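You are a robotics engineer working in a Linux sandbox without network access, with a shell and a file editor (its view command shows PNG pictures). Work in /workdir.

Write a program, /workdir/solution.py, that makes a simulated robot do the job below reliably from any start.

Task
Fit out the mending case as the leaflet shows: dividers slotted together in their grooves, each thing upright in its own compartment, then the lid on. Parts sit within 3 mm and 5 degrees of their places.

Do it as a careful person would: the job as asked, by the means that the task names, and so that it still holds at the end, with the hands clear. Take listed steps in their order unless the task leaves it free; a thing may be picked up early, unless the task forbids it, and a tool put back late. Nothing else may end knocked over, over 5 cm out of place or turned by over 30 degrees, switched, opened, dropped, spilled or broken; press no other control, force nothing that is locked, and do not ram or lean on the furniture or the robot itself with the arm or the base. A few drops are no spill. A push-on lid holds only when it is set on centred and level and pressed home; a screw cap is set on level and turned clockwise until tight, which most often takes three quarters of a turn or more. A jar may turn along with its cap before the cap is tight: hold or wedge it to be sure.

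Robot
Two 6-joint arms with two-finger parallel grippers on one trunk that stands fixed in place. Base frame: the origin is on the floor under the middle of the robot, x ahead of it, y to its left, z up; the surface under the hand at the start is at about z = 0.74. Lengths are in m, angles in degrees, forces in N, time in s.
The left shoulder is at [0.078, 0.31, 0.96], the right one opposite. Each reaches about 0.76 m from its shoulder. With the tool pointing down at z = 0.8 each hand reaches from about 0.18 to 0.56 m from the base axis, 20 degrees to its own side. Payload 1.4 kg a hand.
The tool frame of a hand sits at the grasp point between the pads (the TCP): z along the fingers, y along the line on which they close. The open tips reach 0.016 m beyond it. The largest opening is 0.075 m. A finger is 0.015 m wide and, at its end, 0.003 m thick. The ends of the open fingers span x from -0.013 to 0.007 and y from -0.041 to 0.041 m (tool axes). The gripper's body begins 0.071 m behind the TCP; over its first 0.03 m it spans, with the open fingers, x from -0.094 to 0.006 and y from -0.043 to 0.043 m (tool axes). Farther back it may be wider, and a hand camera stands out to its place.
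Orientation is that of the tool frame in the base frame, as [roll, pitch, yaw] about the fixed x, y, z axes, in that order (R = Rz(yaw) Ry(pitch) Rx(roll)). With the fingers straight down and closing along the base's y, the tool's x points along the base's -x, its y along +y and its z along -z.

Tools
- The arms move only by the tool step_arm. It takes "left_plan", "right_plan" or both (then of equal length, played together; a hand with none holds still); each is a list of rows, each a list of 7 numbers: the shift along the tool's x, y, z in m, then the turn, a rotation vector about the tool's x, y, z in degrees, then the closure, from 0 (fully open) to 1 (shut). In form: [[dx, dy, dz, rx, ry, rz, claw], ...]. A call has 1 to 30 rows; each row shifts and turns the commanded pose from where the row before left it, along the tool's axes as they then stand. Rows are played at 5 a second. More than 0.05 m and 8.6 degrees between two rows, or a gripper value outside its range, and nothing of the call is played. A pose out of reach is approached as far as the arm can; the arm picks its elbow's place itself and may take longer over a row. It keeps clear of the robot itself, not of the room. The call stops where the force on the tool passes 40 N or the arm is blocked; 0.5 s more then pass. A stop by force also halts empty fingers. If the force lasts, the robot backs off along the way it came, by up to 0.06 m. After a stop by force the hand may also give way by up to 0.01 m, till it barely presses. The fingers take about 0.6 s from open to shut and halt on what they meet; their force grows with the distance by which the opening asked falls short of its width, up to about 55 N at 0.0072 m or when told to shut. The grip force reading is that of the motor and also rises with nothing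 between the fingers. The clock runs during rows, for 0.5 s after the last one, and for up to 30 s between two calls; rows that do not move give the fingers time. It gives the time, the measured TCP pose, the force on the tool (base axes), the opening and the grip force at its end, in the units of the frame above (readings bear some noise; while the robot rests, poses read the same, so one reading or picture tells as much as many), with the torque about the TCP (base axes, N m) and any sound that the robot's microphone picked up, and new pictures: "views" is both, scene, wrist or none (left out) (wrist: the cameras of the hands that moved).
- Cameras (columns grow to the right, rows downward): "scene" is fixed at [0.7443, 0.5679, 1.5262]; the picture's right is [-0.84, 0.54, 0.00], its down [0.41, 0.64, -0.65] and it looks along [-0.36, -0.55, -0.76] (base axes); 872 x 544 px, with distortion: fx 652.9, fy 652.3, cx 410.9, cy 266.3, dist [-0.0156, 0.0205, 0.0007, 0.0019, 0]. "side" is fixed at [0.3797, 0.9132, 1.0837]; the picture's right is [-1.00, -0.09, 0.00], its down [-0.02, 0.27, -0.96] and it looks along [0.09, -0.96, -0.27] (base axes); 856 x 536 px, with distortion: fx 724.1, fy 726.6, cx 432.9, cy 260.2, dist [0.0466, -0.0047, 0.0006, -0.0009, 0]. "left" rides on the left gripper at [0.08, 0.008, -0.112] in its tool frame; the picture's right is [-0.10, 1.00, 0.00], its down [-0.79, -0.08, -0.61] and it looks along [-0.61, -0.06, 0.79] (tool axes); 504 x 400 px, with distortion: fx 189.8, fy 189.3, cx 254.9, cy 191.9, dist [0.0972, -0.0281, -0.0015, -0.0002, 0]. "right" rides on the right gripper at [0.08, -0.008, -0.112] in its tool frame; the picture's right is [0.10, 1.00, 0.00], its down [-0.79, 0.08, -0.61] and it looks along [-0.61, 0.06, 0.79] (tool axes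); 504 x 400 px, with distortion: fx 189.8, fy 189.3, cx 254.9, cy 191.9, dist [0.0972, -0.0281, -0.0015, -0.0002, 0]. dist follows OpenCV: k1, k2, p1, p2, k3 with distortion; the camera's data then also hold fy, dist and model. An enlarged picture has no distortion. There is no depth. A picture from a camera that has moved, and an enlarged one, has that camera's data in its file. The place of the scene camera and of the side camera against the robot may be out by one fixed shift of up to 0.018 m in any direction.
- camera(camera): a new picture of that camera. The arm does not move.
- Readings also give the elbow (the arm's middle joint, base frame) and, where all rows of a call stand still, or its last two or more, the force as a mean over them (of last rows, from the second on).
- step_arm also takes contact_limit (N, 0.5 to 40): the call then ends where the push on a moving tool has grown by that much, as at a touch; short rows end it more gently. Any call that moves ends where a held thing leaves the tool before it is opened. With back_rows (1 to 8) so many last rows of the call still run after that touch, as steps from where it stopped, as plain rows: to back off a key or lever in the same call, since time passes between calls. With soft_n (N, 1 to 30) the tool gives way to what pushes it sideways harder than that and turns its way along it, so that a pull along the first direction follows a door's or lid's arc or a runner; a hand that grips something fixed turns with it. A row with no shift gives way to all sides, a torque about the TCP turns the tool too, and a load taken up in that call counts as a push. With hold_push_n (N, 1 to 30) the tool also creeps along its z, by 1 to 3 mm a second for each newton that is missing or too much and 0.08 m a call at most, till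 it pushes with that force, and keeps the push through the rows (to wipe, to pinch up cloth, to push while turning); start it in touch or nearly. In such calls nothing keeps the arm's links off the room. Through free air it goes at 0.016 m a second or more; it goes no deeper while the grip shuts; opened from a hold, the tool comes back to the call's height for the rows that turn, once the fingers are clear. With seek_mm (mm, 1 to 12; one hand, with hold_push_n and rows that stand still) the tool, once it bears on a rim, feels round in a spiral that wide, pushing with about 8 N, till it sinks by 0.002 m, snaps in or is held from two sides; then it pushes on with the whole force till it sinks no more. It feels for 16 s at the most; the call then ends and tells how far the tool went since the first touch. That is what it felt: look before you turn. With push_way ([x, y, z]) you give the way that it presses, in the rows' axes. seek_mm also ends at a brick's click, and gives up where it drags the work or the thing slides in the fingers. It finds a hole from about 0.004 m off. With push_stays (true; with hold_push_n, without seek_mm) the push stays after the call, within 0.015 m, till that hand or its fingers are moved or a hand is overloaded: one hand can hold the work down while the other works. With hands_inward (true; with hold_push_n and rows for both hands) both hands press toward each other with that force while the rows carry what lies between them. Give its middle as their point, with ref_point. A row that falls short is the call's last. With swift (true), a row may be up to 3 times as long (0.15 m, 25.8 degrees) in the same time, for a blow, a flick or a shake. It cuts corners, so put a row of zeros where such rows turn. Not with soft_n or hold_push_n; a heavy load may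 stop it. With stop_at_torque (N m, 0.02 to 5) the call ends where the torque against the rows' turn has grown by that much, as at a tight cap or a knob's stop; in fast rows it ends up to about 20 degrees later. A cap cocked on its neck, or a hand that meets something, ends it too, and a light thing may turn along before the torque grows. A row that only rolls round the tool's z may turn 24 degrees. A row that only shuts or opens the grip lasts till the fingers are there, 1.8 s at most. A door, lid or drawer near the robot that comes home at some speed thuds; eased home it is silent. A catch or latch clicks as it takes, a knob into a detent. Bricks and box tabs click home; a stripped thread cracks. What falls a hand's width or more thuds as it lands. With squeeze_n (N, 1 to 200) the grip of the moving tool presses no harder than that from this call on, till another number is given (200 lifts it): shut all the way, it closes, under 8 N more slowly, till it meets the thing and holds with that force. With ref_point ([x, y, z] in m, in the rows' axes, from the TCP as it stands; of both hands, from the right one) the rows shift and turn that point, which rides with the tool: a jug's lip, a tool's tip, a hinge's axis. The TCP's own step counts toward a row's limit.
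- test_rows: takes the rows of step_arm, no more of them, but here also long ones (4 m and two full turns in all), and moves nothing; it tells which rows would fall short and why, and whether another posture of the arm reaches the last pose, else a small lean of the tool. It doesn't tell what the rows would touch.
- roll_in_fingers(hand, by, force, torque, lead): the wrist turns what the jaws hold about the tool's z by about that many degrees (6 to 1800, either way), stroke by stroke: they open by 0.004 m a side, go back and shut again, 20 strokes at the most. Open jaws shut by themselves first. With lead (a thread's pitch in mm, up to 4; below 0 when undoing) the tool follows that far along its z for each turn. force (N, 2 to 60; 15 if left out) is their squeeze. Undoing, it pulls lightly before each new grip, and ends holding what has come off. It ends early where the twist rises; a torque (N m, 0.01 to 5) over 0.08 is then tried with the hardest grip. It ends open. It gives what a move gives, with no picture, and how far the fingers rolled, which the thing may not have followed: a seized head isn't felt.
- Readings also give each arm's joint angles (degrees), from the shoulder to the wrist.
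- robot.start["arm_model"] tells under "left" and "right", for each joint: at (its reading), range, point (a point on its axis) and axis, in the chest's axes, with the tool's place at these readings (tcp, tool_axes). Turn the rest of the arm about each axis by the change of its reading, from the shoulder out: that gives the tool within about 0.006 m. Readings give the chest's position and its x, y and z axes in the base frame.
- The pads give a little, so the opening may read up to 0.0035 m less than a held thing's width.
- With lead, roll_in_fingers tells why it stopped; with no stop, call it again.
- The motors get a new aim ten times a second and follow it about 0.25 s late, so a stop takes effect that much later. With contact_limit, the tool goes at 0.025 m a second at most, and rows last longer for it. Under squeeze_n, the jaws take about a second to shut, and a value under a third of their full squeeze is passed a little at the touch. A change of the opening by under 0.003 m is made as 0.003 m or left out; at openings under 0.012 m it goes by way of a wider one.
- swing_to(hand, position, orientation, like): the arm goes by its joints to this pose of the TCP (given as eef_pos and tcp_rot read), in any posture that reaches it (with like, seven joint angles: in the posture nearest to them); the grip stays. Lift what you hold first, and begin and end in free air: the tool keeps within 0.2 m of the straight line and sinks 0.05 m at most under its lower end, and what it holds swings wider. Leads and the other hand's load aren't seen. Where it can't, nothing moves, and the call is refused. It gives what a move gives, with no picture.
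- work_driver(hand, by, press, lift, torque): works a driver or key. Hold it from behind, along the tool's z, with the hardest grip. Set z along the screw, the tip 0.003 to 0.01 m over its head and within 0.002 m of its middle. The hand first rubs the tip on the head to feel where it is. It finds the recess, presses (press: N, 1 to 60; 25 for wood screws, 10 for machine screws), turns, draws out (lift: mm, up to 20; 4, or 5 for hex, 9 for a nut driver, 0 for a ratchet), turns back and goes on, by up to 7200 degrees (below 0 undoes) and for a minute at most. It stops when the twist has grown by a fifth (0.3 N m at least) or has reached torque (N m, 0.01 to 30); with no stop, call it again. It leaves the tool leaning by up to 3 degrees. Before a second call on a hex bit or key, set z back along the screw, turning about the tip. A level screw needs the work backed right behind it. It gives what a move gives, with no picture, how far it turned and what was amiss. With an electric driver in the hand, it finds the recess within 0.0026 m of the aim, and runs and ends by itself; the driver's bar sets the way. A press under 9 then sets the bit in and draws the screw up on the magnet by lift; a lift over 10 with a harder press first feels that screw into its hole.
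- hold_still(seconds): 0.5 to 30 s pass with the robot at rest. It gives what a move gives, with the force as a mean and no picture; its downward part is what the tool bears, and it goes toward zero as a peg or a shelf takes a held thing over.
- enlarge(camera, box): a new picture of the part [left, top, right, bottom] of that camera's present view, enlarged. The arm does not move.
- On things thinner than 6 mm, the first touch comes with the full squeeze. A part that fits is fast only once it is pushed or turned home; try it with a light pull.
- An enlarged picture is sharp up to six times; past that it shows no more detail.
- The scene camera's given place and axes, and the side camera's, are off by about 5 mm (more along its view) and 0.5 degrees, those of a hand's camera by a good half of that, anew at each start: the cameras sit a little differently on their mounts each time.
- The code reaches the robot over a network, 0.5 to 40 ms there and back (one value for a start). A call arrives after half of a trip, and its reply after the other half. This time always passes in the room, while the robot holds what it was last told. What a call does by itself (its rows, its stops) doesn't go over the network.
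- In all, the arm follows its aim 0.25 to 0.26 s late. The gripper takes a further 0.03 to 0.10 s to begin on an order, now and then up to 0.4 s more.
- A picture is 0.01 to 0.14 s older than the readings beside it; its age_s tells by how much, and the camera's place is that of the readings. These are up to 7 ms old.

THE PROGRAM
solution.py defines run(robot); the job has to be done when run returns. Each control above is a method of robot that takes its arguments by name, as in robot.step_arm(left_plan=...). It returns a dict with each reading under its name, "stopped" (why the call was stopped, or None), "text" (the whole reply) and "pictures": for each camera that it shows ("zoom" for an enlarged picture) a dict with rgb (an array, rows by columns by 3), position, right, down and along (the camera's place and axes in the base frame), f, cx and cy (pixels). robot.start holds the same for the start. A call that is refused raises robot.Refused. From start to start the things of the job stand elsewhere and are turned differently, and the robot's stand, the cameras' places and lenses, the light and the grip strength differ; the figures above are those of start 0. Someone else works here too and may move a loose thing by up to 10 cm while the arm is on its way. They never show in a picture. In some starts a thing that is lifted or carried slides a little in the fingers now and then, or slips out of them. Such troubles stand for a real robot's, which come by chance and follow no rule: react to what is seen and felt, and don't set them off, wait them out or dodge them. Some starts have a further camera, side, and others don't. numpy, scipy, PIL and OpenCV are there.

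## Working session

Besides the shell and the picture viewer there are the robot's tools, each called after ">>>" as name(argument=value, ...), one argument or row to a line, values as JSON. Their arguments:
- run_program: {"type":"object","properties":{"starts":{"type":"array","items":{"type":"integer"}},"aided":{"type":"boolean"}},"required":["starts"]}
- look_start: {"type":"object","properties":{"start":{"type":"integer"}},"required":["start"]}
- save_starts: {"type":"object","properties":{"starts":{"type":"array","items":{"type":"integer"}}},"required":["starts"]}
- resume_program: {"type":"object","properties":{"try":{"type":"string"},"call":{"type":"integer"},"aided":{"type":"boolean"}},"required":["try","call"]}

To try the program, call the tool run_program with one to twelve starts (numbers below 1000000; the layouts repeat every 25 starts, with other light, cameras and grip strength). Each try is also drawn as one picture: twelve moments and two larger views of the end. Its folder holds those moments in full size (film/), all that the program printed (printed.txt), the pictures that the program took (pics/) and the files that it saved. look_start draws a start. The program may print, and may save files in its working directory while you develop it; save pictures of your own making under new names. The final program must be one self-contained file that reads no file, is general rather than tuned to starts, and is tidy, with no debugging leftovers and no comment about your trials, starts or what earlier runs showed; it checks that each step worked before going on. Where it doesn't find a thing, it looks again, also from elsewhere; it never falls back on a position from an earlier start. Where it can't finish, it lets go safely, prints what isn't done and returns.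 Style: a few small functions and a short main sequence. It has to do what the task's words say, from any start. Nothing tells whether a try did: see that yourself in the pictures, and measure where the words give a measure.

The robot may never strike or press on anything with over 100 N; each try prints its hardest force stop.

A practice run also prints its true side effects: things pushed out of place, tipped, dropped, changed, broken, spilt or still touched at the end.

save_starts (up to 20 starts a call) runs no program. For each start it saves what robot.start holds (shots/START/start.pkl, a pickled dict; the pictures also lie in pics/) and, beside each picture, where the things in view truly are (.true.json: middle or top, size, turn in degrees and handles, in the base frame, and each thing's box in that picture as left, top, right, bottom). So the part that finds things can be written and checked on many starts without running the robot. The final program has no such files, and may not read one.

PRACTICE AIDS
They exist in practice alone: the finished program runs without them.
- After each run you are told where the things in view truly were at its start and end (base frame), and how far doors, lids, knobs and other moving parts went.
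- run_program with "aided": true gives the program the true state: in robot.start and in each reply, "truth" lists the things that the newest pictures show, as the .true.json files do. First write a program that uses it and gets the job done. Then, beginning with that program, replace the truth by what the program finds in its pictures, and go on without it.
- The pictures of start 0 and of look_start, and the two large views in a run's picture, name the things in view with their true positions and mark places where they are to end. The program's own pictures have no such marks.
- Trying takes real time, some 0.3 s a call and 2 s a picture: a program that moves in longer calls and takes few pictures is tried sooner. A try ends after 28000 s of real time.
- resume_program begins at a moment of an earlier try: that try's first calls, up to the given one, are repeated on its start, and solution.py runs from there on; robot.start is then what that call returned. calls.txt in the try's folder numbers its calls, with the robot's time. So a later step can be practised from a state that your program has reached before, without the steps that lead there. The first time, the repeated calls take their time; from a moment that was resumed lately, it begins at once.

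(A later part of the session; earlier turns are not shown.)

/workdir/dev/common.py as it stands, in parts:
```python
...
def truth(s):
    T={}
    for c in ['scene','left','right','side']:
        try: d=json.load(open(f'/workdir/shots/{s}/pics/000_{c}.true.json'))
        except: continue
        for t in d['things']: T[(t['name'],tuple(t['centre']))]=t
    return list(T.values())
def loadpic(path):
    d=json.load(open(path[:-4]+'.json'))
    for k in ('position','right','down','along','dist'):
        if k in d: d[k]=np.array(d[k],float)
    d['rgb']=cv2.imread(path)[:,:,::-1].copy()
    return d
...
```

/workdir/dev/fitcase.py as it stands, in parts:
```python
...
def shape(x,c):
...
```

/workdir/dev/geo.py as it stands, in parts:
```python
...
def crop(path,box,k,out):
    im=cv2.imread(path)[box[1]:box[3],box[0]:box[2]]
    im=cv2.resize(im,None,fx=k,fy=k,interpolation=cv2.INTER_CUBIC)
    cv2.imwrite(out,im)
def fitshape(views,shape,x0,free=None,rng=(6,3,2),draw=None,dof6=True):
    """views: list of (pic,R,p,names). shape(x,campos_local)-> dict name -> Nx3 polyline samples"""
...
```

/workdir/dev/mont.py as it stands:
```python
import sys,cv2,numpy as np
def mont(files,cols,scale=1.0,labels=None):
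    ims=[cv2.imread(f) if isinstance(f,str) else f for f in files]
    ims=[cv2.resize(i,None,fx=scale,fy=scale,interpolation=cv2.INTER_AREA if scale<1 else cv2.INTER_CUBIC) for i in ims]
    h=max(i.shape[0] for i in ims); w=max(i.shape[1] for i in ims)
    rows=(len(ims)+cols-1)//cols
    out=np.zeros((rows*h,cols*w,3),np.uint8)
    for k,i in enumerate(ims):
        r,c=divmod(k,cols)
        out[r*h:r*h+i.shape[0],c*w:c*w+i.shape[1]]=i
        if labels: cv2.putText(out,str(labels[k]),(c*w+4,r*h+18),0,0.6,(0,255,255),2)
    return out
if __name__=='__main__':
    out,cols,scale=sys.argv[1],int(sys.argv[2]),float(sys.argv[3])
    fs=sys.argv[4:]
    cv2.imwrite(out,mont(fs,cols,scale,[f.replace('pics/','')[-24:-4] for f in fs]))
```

View /workdir/view/a.png

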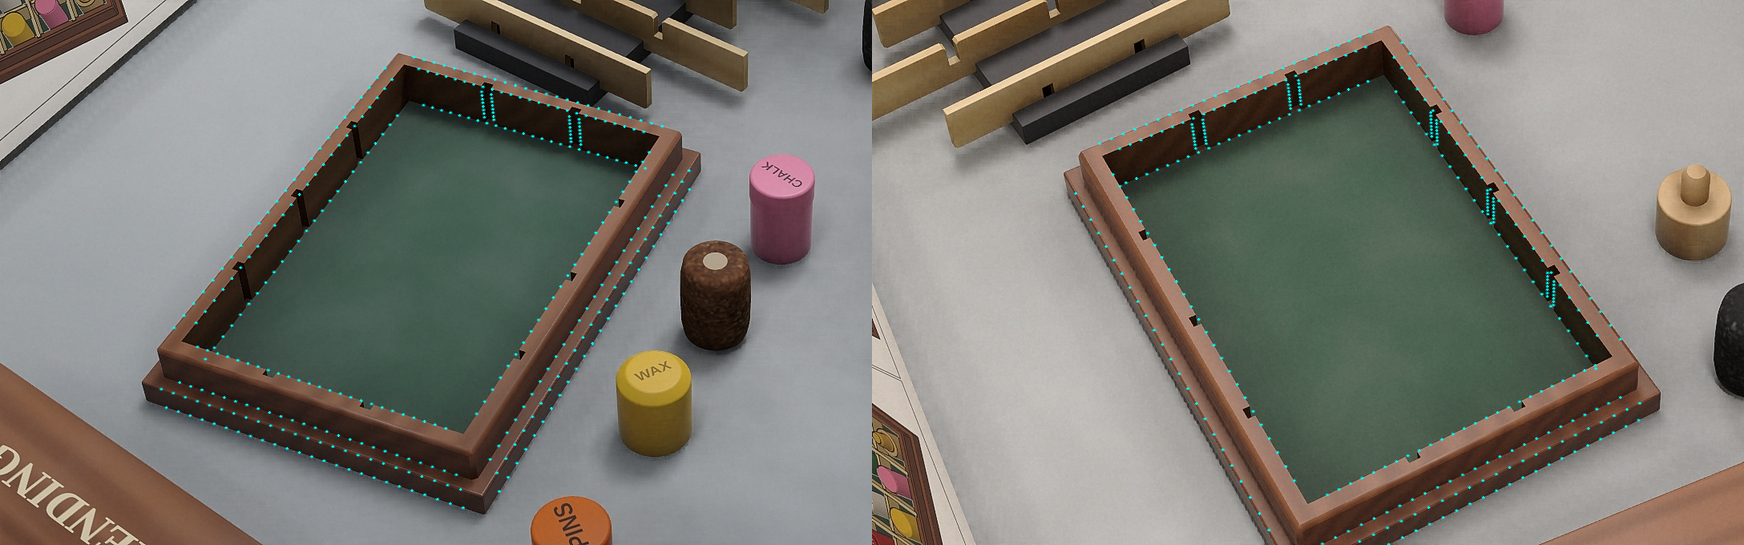

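```bash
mkdir -p /workdir/src; cd /workdir; cat > src/a_base.py <<'E'
"""Fits out the mending case: dividers, twelve things, the thimble and the lid."""
import itertools

import cv2
import numpy as np
from scipy.optimize import least_squares
from scipy.spatial import ConvexHull
from scipy.spatial.transform import Rotation

MM = 0.001
DEG = np.pi / 180
TABLE = 0.74


class Trouble(Exception):
    """A step that did not work."""


# ---------------------------------------------------------------- poses (4 x 4 matrices)

def pose(place=(0, 0, 0), turn=(0, 0, 0)):
    matrix = np.eye(4)
    matrix[:3, :3] = cv2.Rodrigues(np.array(turn, float))[0]
    matrix[:3, 3] = place
    return matrix


def standing(x, y, yaw=0.0, z=TABLE):
    return pose((x, y, z), (0, 0, yaw))


def inverse(matrix):
    return np.linalg.inv(matrix)


def apply(matrix, points):
    return np.asarray(points, float) @ matrix[:3, :3].T + matrix[:3, 3]


def turn_of(matrix):
    return Rotation.from_matrix(matrix[:3, :3]).as_rotvec()


def yaw_of(matrix):
    return np.arctan2(matrix[1, 0], matrix[0, 0])


def wrap(angle, period=2 * np.pi):
    return (angle + period / 2) % period - period / 2


def norm(vectors):
    return np.linalg.norm(vectors, axis=-1)
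E
cat > src/b_shapes.py <<'E'


# ---------------------------------------------------------------- shapes (given in mm)

class Solid:
    """A convex piece of one paint."""

    def __init__(self, corners, paint):
        self.paint = paint
        self.corners = np.array(corners, float) * MM
        hull = ConvexHull(self.corners)
        self.planes = np.unique(hull.equations.round(6), axis=0)
        self.middle = self.corners.mean(0)
        self.radius = norm(self.corners - self.middle).max()
        edges = [(np.delete(hull.simplices[i], k), hull.equations[[i, j]])
                 for i, near in enumerate(hull.neighbors) for k, j in enumerate(near)
                 if j > i and hull.equations[i, :3] @ hull.equations[j, :3] < 0.9999]
        self.edges = np.array([self.corners[ends] for ends, _ in edges])
        self.sides = np.array([sides for _, sides in edges])

    def entry(self, eye, rays):
        """How far each ray runs till it enters the piece (inf where it misses)."""
        far = np.full(len(rays), np.inf)
        near = norm(np.cross(rays, self.middle - eye)) < self.radius
        slope = rays[near] @ self.planes[:, :3].T
        cut = -(self.planes[:, :3] @ eye + self.planes[:, 3]) / np.where(slope == 0, 1e-12, slope)
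        enter = np.where(slope < 0, cut, 0).max(1)
        leave = np.where(slope >= 0, cut, np.inf).min(1)
        far[near] = np.where(enter < leave, enter, np.inf)
        return far

    def rim(self, eye, spacing):
        """Points along the outline as seen from the eye, and the outline's direction there."""
        facing = self.sides @ np.append(eye, 1) > 0
        start, end = self.edges[facing[:, 0] != facing[:, 1]].transpose(1, 0, 2)
        run = np.append(0, np.cumsum(norm(end - start)))
        at = np.arange(spacing / 2, run[-1], spacing)
        edge = np.searchsorted(run, at) - 1
        way = (end - start)[edge] / np.diff(run)[edge, None]
        return start[edge] + way * (at - run[edge])[:, None], way


def block(xs, ys, zs, paint):
    return Solid(list(itertools.product(xs, ys, zs)), paint)


def turned(profile, paint):
    """A piece of revolution from (radius, height) pairs."""
    angles = np.arange(28) * 2 * np.pi / 28
    return Solid([(r * np.cos(a), r * np.sin(a), z) for r, z in profile for a in angles], paint)


def frame(half_x, half_y, profile, paint):
    """Four mitred bars round a rectangle, from (outward offset, height) pairs."""
    bars = []
    for sign in (1, -1):
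        for ends in ([(sign, 1), (sign, -1)], [(1, sign), (-1, sign)]):
            bars.append(Solid([(i * (half_x + d), j * (half_y + d), z)
                               for i, j in ends for d, z in profile], paint))
    return bars


class Body:
    """A rigid thing: its pieces and its pose."""

    def __init__(self, name, solids, at=None):
        self.name, self.solids, self.at = name, solids, at

    def placed(self, at):
        return Body(self.name, self.solids, at)


CASE = (frame(94, 64, [(0, 0), (0, 28), (6.6, 28), (8, 26.4), (8, 0)], "case")
        + frame(94, 64, [(8, 0), (8, 11.4), (13.7, 11.4), (13.7, 0)], "case")
        + [block((-94, 94), (-64, 64), (0, 6), "felt")])
E
cat > dev/fitcase2.py <<'E'
exec(open('/workdir/dev/fitcase.py').read().split("x,ps=")[0])
x0=[108,78,12,102,72,1.5,1.5,94,64,6,28,5,3,48,44]
x,ps=fitshape(V,shape,x0,free=[0,1,2,3,4,5,9,10,11,13,14],rng=(5,3,2))
print(x)
E
python3 dev/fitcase2.py | tail -1
python3 - <<'E'
import sys; sys.path.insert(0,'/workdir/dev')
from geo import *
from mont import mont
crop('runs/006_start18/pics/007_zoom.png',(60,230,460,460),2.2,'view/c1.png')
crop('runs/006_start18/pics/004_zoom.png',(100,280,500,510),2.2,'view/c2.png')
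crop('runs/003_start1/pics/012_zoom.png',(420,290,820,520),2.2,'view/c3.png')
crop('runs/006_start18/pics/025_zoom.png',(350,260,750,490),2.2,'view/c4.png')
cv2.imwrite('view/a.png',mont([f'view/c{i}.png' for i in (1,2,3,4)],2))
E
```

```text
[106.8   77.04  11.39 100.86  71.3    0.31   1.5   94.    64.     7.56  29.33   4.84   3.    47.89  44.04]
```

View /workdir/view/a.png

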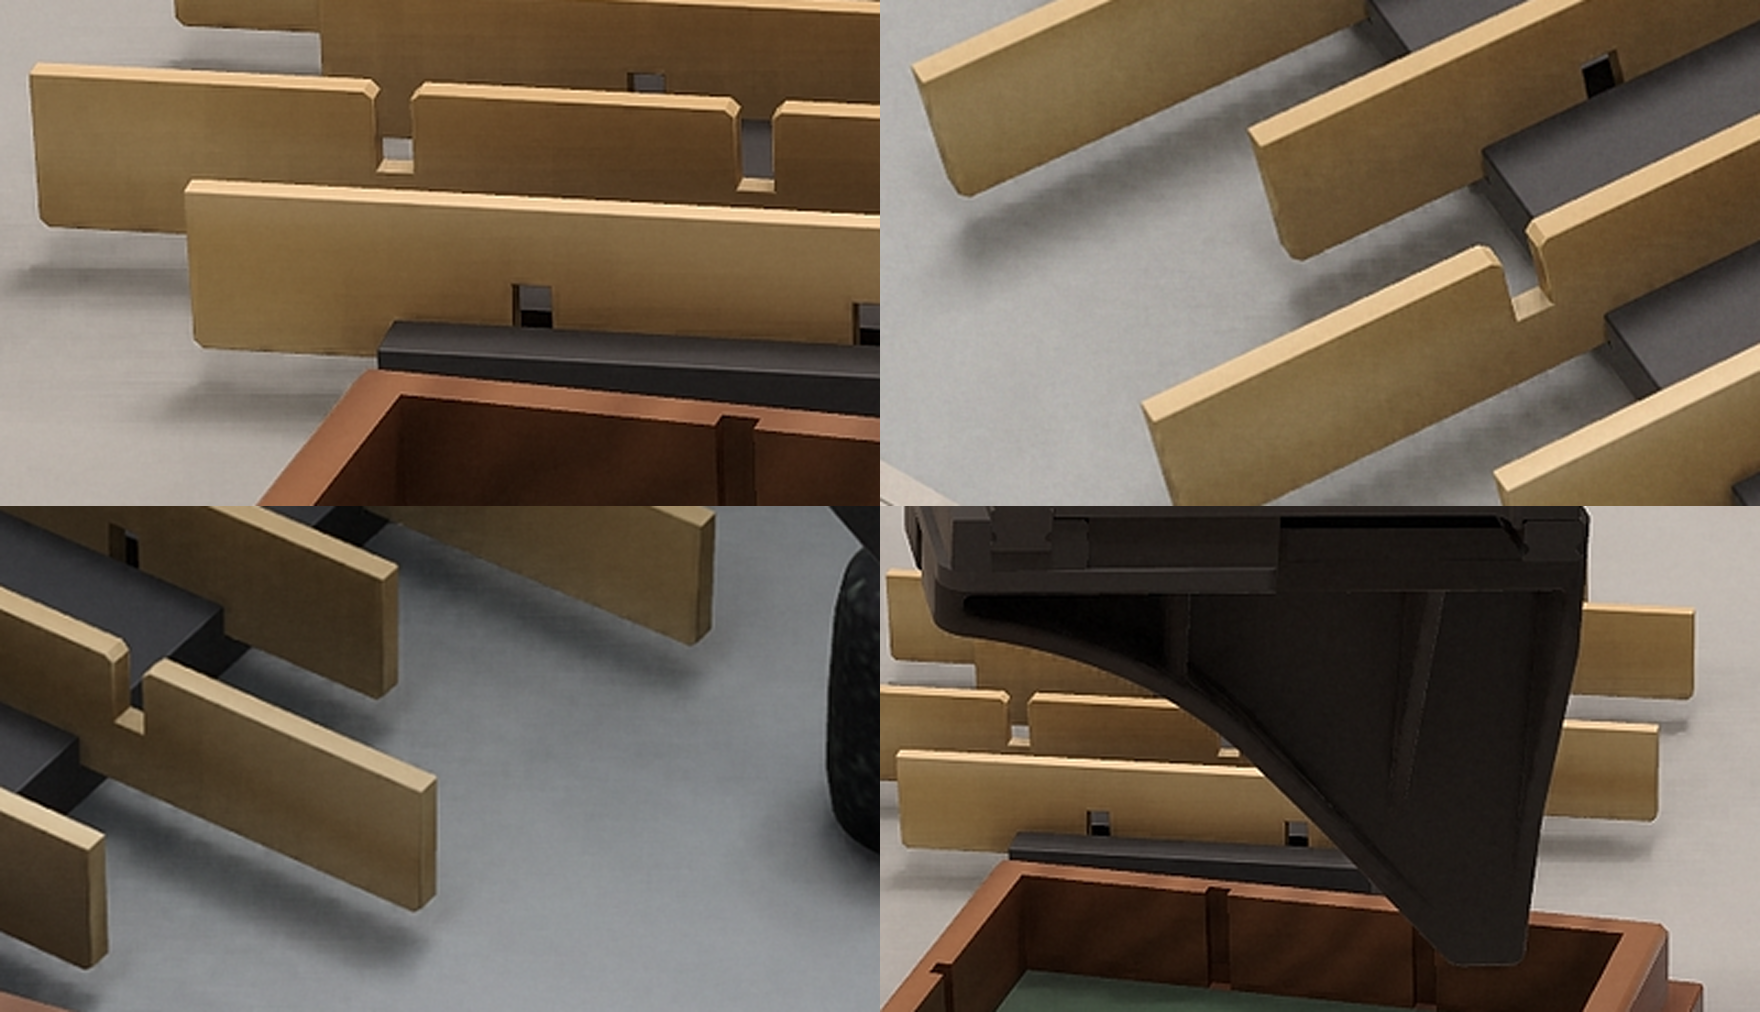

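```bash
cd /workdir; cat > src/c_vision.py <<'E'


# ---------------------------------------------------------------- pictures

# Tone of each paint against the table: redness, yellowness, brightness (natural logarithms).
PAINTS = {
    "table": (0, 0, 0), "case": (0.5, 0.5, -1.0), "felt": (-0.3, 0.05, -1.0),
    "dark": (0, 0, -1.8),
}


class View:
    """A picture, its camera's pose and the colour that the table has in it."""

    def __init__(self, picture, at=None, white=None):
        self.rgb = picture["rgb"].astype(np.float32)
        self.size = np.array(self.rgb.shape[1::-1])
        self.focal = np.array([picture["f"], picture.get("fy", picture["f"])])
        self.centre = np.array([picture["cx"], picture["cy"]])
        self.lens = np.array(picture.get("dist", np.zeros(5)), float)
        self.at = given_pose(picture) if at is None else at
        self.white = white

    def pixels(self, points):
        """Where points of the room lie in the picture (far outside it, if they are out of sight)."""
        local = apply(inverse(self.at), points)
        x, y = np.moveaxis(local[..., :2] / np.maximum(local[..., 2:], 1e-4), -1, 0)
        k1, k2, p1, p2, k3 = self.lens
        r2 = np.minimum(x * x + y * y, 3.0)
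        gain = 1 + r2 * (k1 + r2 * (k2 + r2 * k3))
        bent = np.stack([x * gain + 2 * p1 * x * y + p2 * (r2 + 2 * x * x),
                         y * gain + 2 * p2 * x * y + p1 * (r2 + 2 * y * y)], -1)
        return bent * self.focal + self.centre

    def rays(self, pixels):
        flat = (np.reshape(pixels, (-1, 1, 2)) - self.centre) / self.focal
        flat = cv2.undistortPoints(flat, np.eye(3), self.lens).reshape(-1, 2)
        rays = np.column_stack([flat, np.ones(len(flat))]) @ self.at[:3, :3].T
        return rays / norm(rays)[:, None]

    def shows(self, pixels, margin=2):
        return np.all((pixels > margin) & (pixels < self.size - 1 - margin), axis=-1)

    def colours(self, pixels):
        return sample(self.rgb, pixels)

    def tone(self, colours):
        red, green, blue = np.moveaxis(np.log((colours / self.white + 0.06) / 1.06), -1, 0)
        return np.stack([red - green, (red + green) / 2 - blue, (red + green + blue) / 3], -1)


def given_pose(picture):
    matrix = pose(picture["position"])
    axes = np.column_stack([picture["right"], picture["down"], picture["along"]])
    matrix[:3, :3] = Rotation.from_matrix(axes).as_matrix()
    return matrix


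def sample(image, pixels):
    grid = np.asarray(pixels, np.float32).reshape(len(pixels), -1, 2)
    values = cv2.remap(image, grid, None, cv2.INTER_LINEAR, borderMode=cv2.BORDER_REPLICATE)
    return values.reshape(pixels.shape[:-1] + image.shape[2:])


def misfit(tones, paint_tones):
    """Squared distance from a paint, in which shade counts for little."""
    return (((tones - paint_tones) / (0.13, 0.16, 0.55)) ** 2).sum(-1)


def cast(view, pixels, bodies):
    """The solid that each pixel should show (None for the table)."""
    rays = view.rays(pixels)
    nearest, hit = np.full(len(rays), np.inf), np.full(len(rays), None)
    for body in bodies:
        eye, local = apply(inverse(body.at), view.at[:3, 3]), rays @ body.at[:3, :3]
        for solid in body.solids:
            far = solid.entry(eye, local)
            hit[far < nearest] = solid
            nearest = np.minimum(nearest, far)
    return hit


def outline(view, body, others, step=7):
    """Visible points of a body's outline: place, pixel, outward normal, paint inside and outside."""
    eye = apply(inverse(body.at), view.at[:3, 3])
    parts = []
    for solid in body.solids:
        spacing = step * norm(solid.middle - eye) / view.focal[0]
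        points, ways = solid.rim(eye, min(spacing, solid.radius / 5))
        parts.append((points, ways, np.tile(solid.middle, (len(points), 1)), np.full(len(points), solid)))
    points, ways, middles, owners = map(np.concatenate, zip(*parts))
    pixels = view.pixels(apply(body.at, points))
    normals = (view.pixels(apply(body.at, points + 1e-4 * ways)) - pixels)[:, ::-1] * (1, -1)
    inward = view.pixels(apply(body.at, points + 0.02 * (middles - points))) - pixels
    normals *= (-np.sign((normals * inward).sum(1)) / (norm(normals) + 1e-12))[:, None]
    keep = np.flatnonzero(view.shows(pixels, 4))
    if len(keep) == 0:
        return None
    probes = pixels[keep] + normals[keep] * np.reshape([-0.2, -2, 0.2, 2], (4, 1, 1))
    hits = cast(view, probes, [body, *others]).reshape(4, -1)
    paints = np.array([[solid.paint if solid else "table" for solid in row] for row in hits])
    clean = ((hits[0] == owners[keep]) & (paints[0] == paints[1]) & (paints[2] == paints[3])
             & (paints[0] != paints[2]))
    keep = keep[clean]
    return (points[keep], pixels[keep], normals[keep], paints[0, clean], paints[2, clean]) if len(keep) else None


def find_edges(view, pixels, normals, inner, outer, reach):
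    """How far along each normal the inner paint gives way to the outer one, and how clearly."""
    steps = np.arange(-reach - 4, reach + 4.1, 0.5)
    line = pixels[:, None] + normals[:, None] * steps[:, None]
    across = (normals[:, ::-1] * (1, -1))[:, None]
    colours = np.mean([view.colours(line + k * across) for k in (-1.5, 0, 1.5)], axis=0)
    tones = view.tone(colours)
    is_in, is_out = (1 / (1 + misfit(tones, np.array([PAINTS[p] for p in paints])[:, None]) / 4) ** 3
                     for paints in (inner, outer))
    total = is_in + is_out + 0.01
    mid = np.arange(8, len(steps) - 8)
    before, after = mid[:, None] - np.arange(2, 7), mid[:, None] + np.arange(2, 7)
    score = (is_in / total)[:, before].mean(2) * (is_out / total)[:, after].mean(2)
    jump = norm(colours[:, mid + 2] - colours[:, mid - 2])
    merit = score * np.sqrt(jump) * (1 - 0.3 * (steps[mid] / reach) ** 2) * view.shows(line[:, mid], 3)
    best = mid[merit.argmax(1)]
    rows = np.arange(len(pixels))
    around = colours[rows[:, None], best[:, None] + np.arange(-5, 6)]
    change = around[:, -1] - around[:, 0]
    share = np.einsum("nkc,nc->nk", around - around[:, :1], change) / ((change ** 2).sum(1)[:, None] + 1e-6)
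    rise = np.maximum(np.diff(share, axis=1), 0) ** 2 + 1e-9
    offsets = steps[best] + (rise * np.arange(-2.25, 2.3, 0.5)).sum(1) / rise.sum(1)
    return offsets, score[rows, best - 8] * np.minimum(norm(change) / (0.04 * norm(view.white)), 1)


def nudged(at, pivot, change):
    """A pose shifted by change[:3] and turned by change[3:] about a pivot, all in its own axes."""
    return at @ pose(pivot + change[:3], change[3:]) @ pose(-pivot)


def fit(views, body, others, slack, reaches=(12, 6, 3), pivot=(0, 0, 0)):
    """Settles a body on its edges in the views.

    slack says how far its pose may be out along and about its own axes (mm and degrees),
    reaches how far edges are sought (mm). Gives the body and the share of its outline found.
    """
    pivot = np.array(pivot, float)
    slack = np.array(slack, float) * np.repeat([MM, DEG], 3)
    start, change, found = body.at, np.zeros(6), 0.0
    for reach in reaches:
        marks = [m for m in (edge_marks(view, body, others, reach * MM) for view in views) if m]
        if not marks:
            return body, 0.0
        weight = np.concatenate([m[4] for m in marks])
        scale = np.concatenate([np.full(len(m[4]), max(m[5] / 4, 0.6)) for m in marks])

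        def misses(change):
            at = nudged(start, pivot, change * slack)
            return np.concatenate([((view.pixels(apply(at, points)) - seen) * normals).sum(1)
                                   for view, points, seen, normals, _, _ in marks]) / scale

        for width in (4, 2, 1, 1, 1, 1):
            miss = misses(change)
            slope = np.column_stack([misses(change + 1e-3 * axis) - miss for axis in np.eye(6)]) / 1e-3
            trust = 0.5 * weight / (1 + (miss / width) ** 2) ** 2
            change = change - np.linalg.solve(slope.T @ (slope * trust[:, None]) + np.eye(6),
                                              slope.T @ (miss * trust) + change)
        body = body.placed(nudged(start, pivot, change * slack))
        found = np.mean((weight > 0.2) & (np.abs(misses(change)) < 2))
    return body, found


def edge_marks(view, body, others, reach):
    """A body's outline points paired with the edges found near them."""
    seen = outline(view, body, others)
    if seen is None:
        return None
    points, pixels, normals, inner, outer = seen
    reach = max(2.0, round(reach * view.focal[0] / np.median(norm(apply(body.at, points) - view.at[:3, 3]))))
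    offsets, clearness = find_edges(view, pixels, normals, inner, outer, reach)
    return view, points, pixels + normals * offsets[:, None], normals, clearness * (clearness > 0.1), reach
E
cat > dev/lib.py <<'E'
import sys,glob,pickle,os
sys.path.insert(0,'/workdir/dev')
for _f in sorted(glob.glob('/workdir/src/[a-y]_*.py')): exec(compile(open(_f).read(),_f,'exec'),globals())
from common import start,truth,loadpic
from mont import mont
np.set_printoptions(precision=2,suppress=True,linewidth=220)
def draw(view,bodies,others=(),k=1,gain=None,reach=None):
    g=gain or 190/view.white.mean()
    im=np.clip(view.rgb[:,:,::-1]*g,0,255).astype(np.uint8).copy()
    if k!=1: im=cv2.resize(im,None,fx=k,fy=k,interpolation=cv2.INTER_CUBIC)
    P=lambda u:(int(((u[0]+.5)*k-.5)*16),int(((u[1]+.5)*k-.5)*16))
    for b in bodies:
        rest=[o for o in [*bodies,*others] if o is not b]
        o=outline(view,b,rest)
        if o is None: continue
        for u in o[1]: cv2.circle(im,P(u),14,(255,255,0),-1,cv2.LINE_AA,4)
        if reach:
            m=edge_marks(view,b,rest,reach*MM)
            for u,w in zip(m[2],m[4]):
                if w>0.2: cv2.circle(im,P(u),12,(0,0,255),-1,cv2.LINE_AA,4)
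    return im
E
cat > dev/err1.py <<'E'
from lib import *
import kin
L=pickle.load(open('/workdir/runs/005_start1/log.pkl','rb'))
case=Body('case',CASE,standing(.486,.066,-87.3*DEG))
out=[];ims=[]
W={}
for i,(n,kw,r) in enumerate(L):
    if n!='camera': continue
    h=kw['camera'];pic=r['pictures'][h]
    v=View(pic)
    top=v.rgb[:200].reshape(-1,3);g=top.mean(1);sat=(top.max(1)-top.min(1))/g
    m=(sat<0.2)&(g>np.percentile(g,60));v.white=np.median(top[m],0)
    rd=L[i-1][2]
    tcp=pose(rd[h+'_eef_pos'],Rotation.from_euler('xyz',rd[h+'_tcp_rot'],degrees=True).as_rotvec())
    hand=Body('hand',[Solid([(3,y*.0,16) for y in(1,)]+[(x,y,z) for x,y,z in[(3,42,16),(3,-42,16),(-13,42,16),(-13,-42,16),(8,70,-70),(8,-70,-70),(-95,70,-70),(-95,-70,-70)]],'dark')],tcp)
    piv=apply(inverse(case.at),tcp[:3,3])
    b,f=fit([v],case,[hand],[10,10,10,4,4,4],reaches=(30,20,12,6,3,2,2),pivot=piv)
    true=case.at@inverse(b.at)@tcp
    e=inverse(tcp)@true
    print(h,v.white,'%.2f'%f,'base mm',(true-tcp)[:3,3]*1000,'tool deg',turn_of(e)/DEG,'base deg',tcp[:3,:3]@turn_of(e)/DEG,rd[h+'_joint angles'])
    out.append((h,rd[h+'_joint angles'],tcp,inverse(b.at)@v.at,inverse(tcp)@v.at,f))
    ims.append(draw(v,[b],[hand],reach=2)[:260])
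pickle.dump(out,open('/workdir/dev/err1.pkl','wb'))
cv2.imwrite('/workdir/view/a.png',mont(ims[::4],4,0.9))
E
python3 dev/err1.py
```

```text
left [216. 208. 208.] 0.67 base mm [-1.61  1.67  3.92] tool deg [1.08 1.77 1.01] base deg [ 0.82  1.64 -1.41] [31.6, 54.2, 0.0, 57.5, 40.7, 85.1, -9.0]
left [220. 214. 216.] 0.87 base mm [-3.88  4.17  3.76] tool deg [2.   0.21 2.35] base deg [-0.74  0.59 -2.94] [33.9, 52.4, 0.0, 55.9, 48.9, 92.8, 7.0]
left [220. 216. 220.] 0.66 base mm [-8.54 10.12 14.  ] tool deg [-1.04  0.12  2.04] base deg [ 0.24 -1.41 -1.8 ] [36.7, 62.1, 0.0, 36.8, 73.4, 81.6, -48.0]
left [191. 187. 192.] 0.77 base mm [0.28 1.41 2.18] tool deg [-0.65 -0.41  1.96] base deg [-0.54 -0.15 -2.03] [42.0, 47.9, 0.0, 62.9, 72.2, 97.8, -72.6]
left [224. 218. 220.] 0.73 base mm [-8.53  6.07 12.71] tool deg [-0.39 -0.22  2.34] base deg [ 0.33 -1.27 -1.98] [25.3, 51.2, 0.0, 53.4, 56.8, 74.9, -38.0]
left [209. 204. 209.] 0.60 base mm [-5.34  5.25  4.14] tool deg [-0.12 -0.57  2.51] base deg [-0.25 -1.16 -2.29] [34.8, 51.6, 0.0, 58.9, 52.1, 76.6, -36.4]
left [207. 202. 205.] 0.95 base mm [ -1.5  -11.23   1.56] tool deg [-0.87  0.27  2.23] base deg [ 1.24  1.2  -1.68] [24.7, 57.6, 0.0, 36.0, 73.6, 110.5, 57.5]
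left [202. 198. 201.] 0.95 base mm [ -0.99 -10.21   3.61] tool deg [-0.55  0.05  2.06] base deg [ 0.75  0.85 -1.8 ] [20.5, 45.7, 0.0, 56.5, 70.7, 105.7, 64.7]
left [197. 193. 196.] 0.92 base mm [-5.01 -5.59  1.17] tool deg [ 1.11 -0.36  1.97] base deg [ 0.02 -0.45 -2.25] [28.9, 56.3, 0.0, 50.7, 63.8, 110.9, 65.9]
left [218. 211. 214.] 0.65 base mm [-6.48  0.87  7.02] tool deg [ 0.15 -0.6   2.27] base deg [-0.05 -0.98 -2.14] [29.5, 45.1, 0.0, 61.8, 51.4, 80.0, -24.1]
left [195. 192. 197.] 0.93 base mm [-4.72 -5.94  1.47] tool deg [ 0.97 -0.26  2.21] base deg [-0.32 -0.56 -2.34] [26.0, 56.3, 0.0, 49.7, 69.6, 98.3, 61.7]
left [188. 185. 190.] 0.78 base mm [0.9  1.23 1.66] tool deg [-0.71  0.29  2.06] base deg [-0.26 -0.92 -1.98] [40.4, 43.9, 0.0, 71.6, 64.0, 84.3, -83.0]
left [186. 179. 180.] 0.89 base mm [-7.09  1.37  4.36] tool deg [1.23 0.01 2.31] base deg [ 0.04 -0.01 -2.62] [28.5, 46.4, 0.0, 62.9, 42.0, 93.7, 6.7]
left [214. 210. 215.] 0.68 base mm [-5.21  2.41  4.34] tool deg [-1.13  0.32  1.86] base deg [ 0.46 -1.34 -1.69] [40.6, 59.9, 0.0, 42.6, 71.5, 84.6, -43.7]
left [199. 194. 197.] 0.99 base mm [-3.54 -1.63 -0.  ] tool deg [1.29 0.88 2.26] base deg [ 0.09  0.87 -2.6 ] [26.7, 49.3, 0.0, 64.8, 37.9, 100.6, 19.0]
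left [203. 199. 203.] 0.67 base mm [0.19 3.56 2.  ] tool deg [-0.14 -0.3   2.2 ] base deg [-0.34 -0.68 -2.08] [37.6, 46.1, 0.0, 65.3, 60.0, 77.4, -56.6]
left [206. 202. 207.] 0.75 base mm [-2.82  0.85  1.26] tool deg [-0.25 -0.17  2.43] base deg [-0.05 -0.85 -2.29] [36.4, 57.9, 0.0, 45.3, 66.8, 79.8, -45.1]
left [201. 196. 199.] 0.97 base mm [ -2.37 -10.9    1.7 ] tool deg [-1.    0.12  2.07] base deg [ 1.45  1.19 -1.34] [26.6, 49.8, 0.0, 56.9, 58.9, 115.2, 59.3]
left [206. 201. 203.] 0.92 base mm [-5.49 -4.98  0.35] tool deg [ 0.63 -0.31  1.91] base deg [ 0.44 -0.15 -1.98] [31.1, 56.3, 0.0, 52.4, 53.3, 112.3, 49.0]
left [199.  196.5 201. ] 0.65 base mm [-1.44 -0.09  5.66] tool deg [0.17 0.61 1.6 ] base deg [ 0.57  0.26 -1.6 ] [35.0, 56.0, 0.0, 52.3, 70.7, 89.5, -44.0]
left [216. 212. 216.] 0.54 base mm [-3.53  3.04  4.49] tool deg [-0.73  0.43  2.15] base deg [ 0.34 -1.33 -1.85] [38.6, 47.8, 0.0, 54.7, 68.1, 76.5, -53.6]
left [204. 200. 202.] 0.69 base mm [-14.5   -0.21   7.87] tool deg [-0.15 -1.95  2.88] base deg [ 0.05 -2.38 -2.54] [24.5, 39.4, 0.0, 80.2, 35.5, 86.0, -8.3]
right [ 96. 100. 103.] 0.79 base mm [-3.8  -3.58  2.57] tool deg [-0.87  2.79 -3.02] base deg [1.78 2.13 3.15] [39.6, 68.9, 0.0, 27.7, 80.0, 105.3, 78.5]
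right [108. 113. 114.] 0.84 base mm [-4.63 -2.94  1.43] tool deg [-1.75  1.   -3.24] base deg [0.13 1.03 3.68] [38.9, 63.8, 0.0, 32.5, 62.9, 106.6, 35.8]
right [103. 108. 110.] 0.76 base mm [ 4.05 -5.23  2.64] tool deg [-2.81  0.55 -2.93] base deg [0.39 1.35 3.85] [39.1, 65.5, 0.0, 34.0, 55.7, 85.0, -10.8]
right [ 97. 100. 102.] 0.77 base mm [-4.97 -1.71  2.86] tool deg [-1.39  0.8  -3.45] base deg [-0.19  0.83  3.71] [39.0, 52.9, 0.0, 46.1, 61.5, 106.5, 38.0]
right [107. 112. 114.] 0.90 base mm [-0.38 -4.06  1.73] tool deg [-1.55  0.83 -3.36] base deg [-0.75  0.51  3.68] [45.6, 56.5, 0.0, 43.6, 50.5, 96.0, 10.0]
right [102. 107. 108.] 0.84 base mm [-2.35 -2.64  3.82] tool deg [-1.35  1.23 -3.47] base deg [-0.56  1.11  3.71] [37.9, 56.0, 0.0, 53.2, 47.5, 99.0, 20.3]
right [ 99. 103. 105.] 0.97 base mm [ 0.83 -4.07  2.62] tool deg [-1.48 -0.04 -3.33] base deg [-0.18 -0.34  3.63] [44.3, 53.8, 0.0, 50.1, 46.5, 84.5, -9.6]
right [111. 116. 118.] 0.77 base mm [-1.8  -6.48  3.23] tool deg [-2.13 -1.39 -3.56] base deg [ 1.15 -0.8   4.15] [41.8, 56.3, 0.0, 53.2, 42.4, 87.6, -4.5]
right [102. 106. 108.] 0.89 base mm [ 1.4  -2.82  2.83] tool deg [-1.38  0.2  -3.08] base deg [-0.26  0.01  3.37] [41.9, 61.4, 0.0, 33.4, 59.3, 84.4, -11.9]
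right [81. 85. 87.] 0.99 base mm [ 4.81 -1.82  4.25] tool deg [-0.31 -2.44 -3.03] base deg [2.58 0.31 2.9 ] [42.5, 63.2, 0.0, 37.0, 73.3, 67.1, -74.2]
right [100. 105. 108.] 0.90 base mm [ 3.53 -3.91  3.46] tool deg [-2.24 -1.33 -3.03] base deg [1.4  0.3  3.73] [39.5, 59.3, 0.0, 45.5, 53.2, 70.5, -39.1]
right [ 99. 104. 105.] 0.90 base mm [-4.46  2.24  4.77] tool deg [ 1.36  3.41 -3.05] base deg [-1.22  4.14  2.03] [36.9, 66.0, 0.0, 35.4, 62.4, 114.1, 55.0]
right [ 95.  99. 101.] 0.76 base mm [-6.25 -2.23  1.22] tool deg [-1.08  2.5  -3.18] base deg [0.72 2.48 3.29] [42.4, 56.3, 0.0, 45.9, 68.3, 117.6, 69.6]
right [114. 118. 119.] 0.90 base mm [-4.03 -3.5   2.3 ] tool deg [-2.2   0.42 -3.48] base deg [0.24 0.48 4.11] [38.5, 55.9, 0.0, 40.5, 58.3, 101.1, 22.4]
right [105. 109. 111.] 0.93 base mm [ 5.33 -6.3   3.47] tool deg [-2.74 -0.6  -2.77] base deg [1.03 0.77 3.73] [40.2, 57.4, 0.0, 41.2, 55.7, 79.3, -21.4]
right [103. 108. 110.] 0.82 base mm [-0.64 -0.96  3.37] tool deg [-1.16 -1.35 -3.53] base deg [ 1.04 -1.05  3.67] [38.1, 64.1, 0.0, 29.7, 62.1, 76.4, -27.9]
right [92. 96. 99.] 0.88 base mm [ 4.67 -6.04  3.58] tool deg [-3.01 -0.07 -2.64] base deg [0.73 1.18 3.75] [40.4, 56.3, 0.0, 51.9, 45.0, 80.1, -18.7]
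right [100. 104. 105.] 0.88 base mm [-4.39 -1.76  2.48] tool deg [-1.5   1.11 -3.42] base deg [-0.14  1.09  3.74] [39.9, 62.6, 0.0, 31.9, 65.0, 104.8, 34.9]
right [ 98. 102. 104.] 0.92 base mm [-1.03 -4.13  2.08] tool deg [-1.65  0.85 -3.41] base deg [-0.58  0.66  3.78] [42.7, 56.2, 0.0, 43.1, 52.4, 97.5, 13.6]
right [110. 115. 117.] 0.92 base mm [ 0.04 -4.97  2.23] tool deg [-1.73  0.74 -3.37] base deg [-0.57  0.52  3.78] [43.6, 58.8, 0.0, 47.2, 44.7, 93.8, 6.7]
right [ 97. 101. 103.] 0.87 base mm [-2.2  -5.27  2.32] tool deg [-2.18 -0.04 -3.47] base deg [0.28 0.11 4.09] [39.4, 58.3, 0.0, 46.5, 47.6, 95.1, 9.6]
right [85. 89. 92.] 0.94 base mm [ 1.42 -4.16  2.58] tool deg [-1.73  0.08 -3.2 ] base deg [0.   0.15 3.64] [44.4, 55.3, 0.0, 55.8, 43.2, 84.2, -11.7]/workdir/dev/err1.py:11: RuntimeWarning: invalid value encountered in divide
  top=v.rgb[:200].reshape(-1,3);g=top.mean(1);sat=(top.max(1)-top.min(1))/g
```

View /workdir/view/a.png

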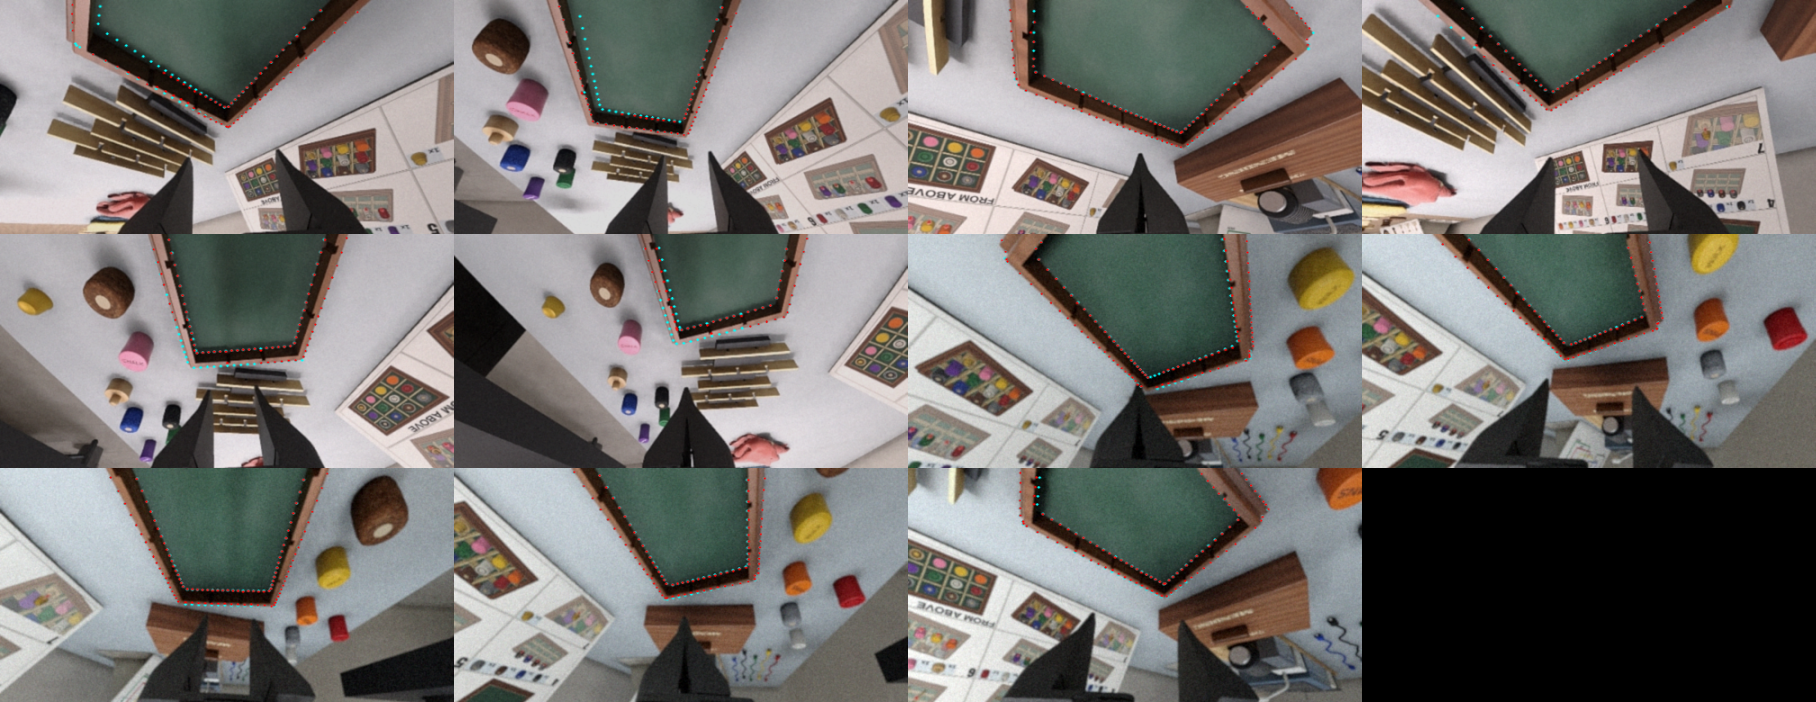

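```bash
cd /workdir; cat > dev/col1.py <<'E'
from lib import *
from collections import defaultdict
D=defaultdict(list)
def white0(v):
    g=np.mgrid[0.3:0.7:0.01,-0.3:0.4:0.01].reshape(2,-1).T
    px=v.pixels(np.c_[g,np.full(len(g),TABLE)]);c=v.colours(px[v.shows(px)][:,None])[:,0]
    b=c.mean(1);sat=(c.max(1)-c.min(1))/(b+1)
    return np.median(c[(sat<0.25)&(b>np.percentile(b,45))],0)
for s in range(40):
    st=start(s);t=[t for t in truth(s) if t['name']=='mending case'][0]
    v=View(st['pictures']['scene']);v.white=white0(v)
    case=Body('case',CASE,standing(*t['centre'][:2],t['yaw']*DEG))
    b,f=fit([v],case,[],[12,12,12,.5,.5,1],reaches=(25,12,6,3))
    print(s,v.white,'%.2f'%f,(b.at-case.at)[:3,3]*1000)
    if f<0.8: continue
    lo,hi=[g(v.pixels(apply(b.at,np.concatenate([x.corners for x in CASE]))),0) for g in(np.min,np.max)]
    px=np.random.default_rng(0).uniform(lo-10,hi+10,(1500,2))
    H=cast(v,px+np.array([[0,0],[1.5,0],[-1.5,0],[0,1.5],[0,-1.5]])[:,None],[b]).reshape(5,-1)
    Pn=np.array([[x.paint if x else 'table' for x in r] for r in H]);ok=(Pn==Pn[0]).all(0)
    c=v.colours(px[:,None])[:,0]/v.white
    for p in set(Pn[0]): D[p].append(c[ok&(Pn[0]==p)])
for p in D:
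    c=np.concatenate(D[p]);b=c.mean(1)
    for q in(2,10,30,50,70,90,98):
        m=np.abs(b-np.percentile(b,q))<0.015
        print(p,q,np.median(c[m],0),1.48*np.median(np.abs(c[m]-np.median(c[m],0)),0).round(3))
E
python3 dev/col1.py
```

```text
0 [194.84 189.88 184.88] 0.67 [-8.13  7.71  4.13]
1 [170.35 172.72 175.25] 0.88 [ 5.43 -7.75 10.78]
2 [191.22 188.99 179.29] 0.90 [ 0.33 12.72  4.25]
3 [189.75 194.81 192.67] 0.97 [-2.51 -0.86 -1.48]
4 [174.73 169.35 155.1 ] 0.94 [-4.31  1.8   6.61]
5 [177.59 176.14 163.79] 0.91 [-0.17 -5.49  7.82]
6 [199.85 202.45 204.88] 0.85 [ 9.46 -1.92  7.93]
7 [162.81 166.43 166.68] 0.99 [-9.86  4.04 13.55]
8 [192.25 184.9  174.48] 0.91 [16.93  3.04 14.91]
9 [195.25 195.13 189.59] 0.84 [ 4.24  3.64 13.82]
10 [200.14 197.14 191.86] 0.92 [0.75 3.86 4.59]
11 [226.06 213.97 197.28] 0.91 [-1.73 -8.   -6.88]
12 [200.24 197.09 183.06] 0.80 [ 2.42 -0.37  5.71]
13 [167.   169.66 175.08] 0.97 [-2.92  6.49  5.98]
14 [193.22 200.91 199.24] 0.73 [ 0.45 -7.15 10.88]
15 [171.15 167.07 159.07] 0.89 [ 0.9  -6.6   9.46]
16 [169.17 163.28 148.93] 0.93 [-8.11 -1.54  1.25]
17 [177.04 177.27 169.05] 0.90 [-3.53 -4.57 11.23]
18 [175.26 171.99 168.03] 0.87 [-10.16  13.28   8.46]
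19 [174.03 170.99 170.04] 0.70 [ -2.54 -12.86  16.04]
20 [210.78 205.25 198.61] 0.81 [13.51  1.26 11.19]
21 [158.28 164.33 166.91] 0.84 [16.73 -7.78  1.71]
22 [187.36 189.51 198.27] 0.77 [8.56 3.19 9.49]
23 [197.12 194.16 184.58] 0.65 [1.42 4.18 8.03]
24 [175.7  183.27 187.05] 0.81 [-0.4   7.59 17.58]
25 [174.6  175.83 172.57] 0.79 [-9.32 -8.69  8.69]
26 [186.39 183.03 169.52] 0.95 [-0.47 -7.06  3.93]
27 [187.66 184.65 180.66] 0.83 [-5.23  8.11 12.73]
28 [229.69 228.21 222.77] 0.88 [17.14  9.54  1.57]
29 [171.45 169.13 164.82] 0.98 [  0.97 -13.28   1.87]
30 [189.38 184.45 177.08] 0.90 [-10.99   0.22  -1.73]
31 [162.75 162.03 160.17] 0.82 [-12.93   3.04  14.73]
32 [203.21 195.01 183.15] 0.86 [ 4.54 -7.83  7.23]
33 [177.8  175.3  166.95] 0.78 [-1.11 -8.89  9.51]
34 [197.   189.72 178.56] 0.84 [  2.5    3.34 -10.53]
35 [176.45 180.97 179.3 ] 0.94 [  6.32 -11.02   2.56]
36 [155.   162.   158.87] 0.91 [-0.01 -5.67  7.98]
37 [191.13 190.21 191.45] 0.81 [-0.67  9.81  3.7 ]
38 [154.48 159.34 160.5 ] 0.79 [-1.32 -5.62  9.32]
39 [196.47 195.94 191.39] 0.80 [-7.89  3.77  0.83]
case 2 [0.18 0.11 0.05] [0.02 0.01 0.01]
case 10 [0.24 0.15 0.08] [0.02 0.01 0.01]
case 30 [0.36 0.22 0.16] [0.02 0.01 0.02]
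case 50 [0.49 0.32 0.24] [0.03 0.01 0.02]
case 70 [0.66 0.47 0.37] [0.02 0.01 0.02]
case 90 [0.84 0.63 0.51] [0.02 0.01 0.02]
case 98 [0.94 0.72 0.61] [0.02 0.01 0.02]
table 2 [0.33 0.22 0.16] [0.04 0.02 0.03]
table 10 [0.57 0.45 0.32] [0.06 0.03 0.06]
table 30 [0.81 0.81 0.81] [0.01 0.01 0.01]
table 50 [0.92 0.92 0.92] [0.01 0.01 0.01]
table 70 [0.99 0.99 1.  ] [0.01 0.01 0.01]
table 90 [1.08 1.08 1.09] [0.01 0.01 0.01]
table 98 [1.17 1.17 1.16] [0.02 0.01 0.02]
felt 2 [0.31 0.38 0.32] [0.01 0.01 0.01]
felt 10 [0.37 0.47 0.4 ] [0.01 0.01 0.01]
felt 30 [0.42 0.53 0.45] [0.01 0.01 0.01]
felt 50 [0.44 0.56 0.48] [0.01 0.01 0.01]
felt 70 [0.47 0.6  0.51] [0.01 0.01 0.01]
felt 90 [0.51 0.63 0.55] [0.01 0.01 0.01]
felt 98 [0.54 0.66 0.58] [0.01 0.01 0.01]
```

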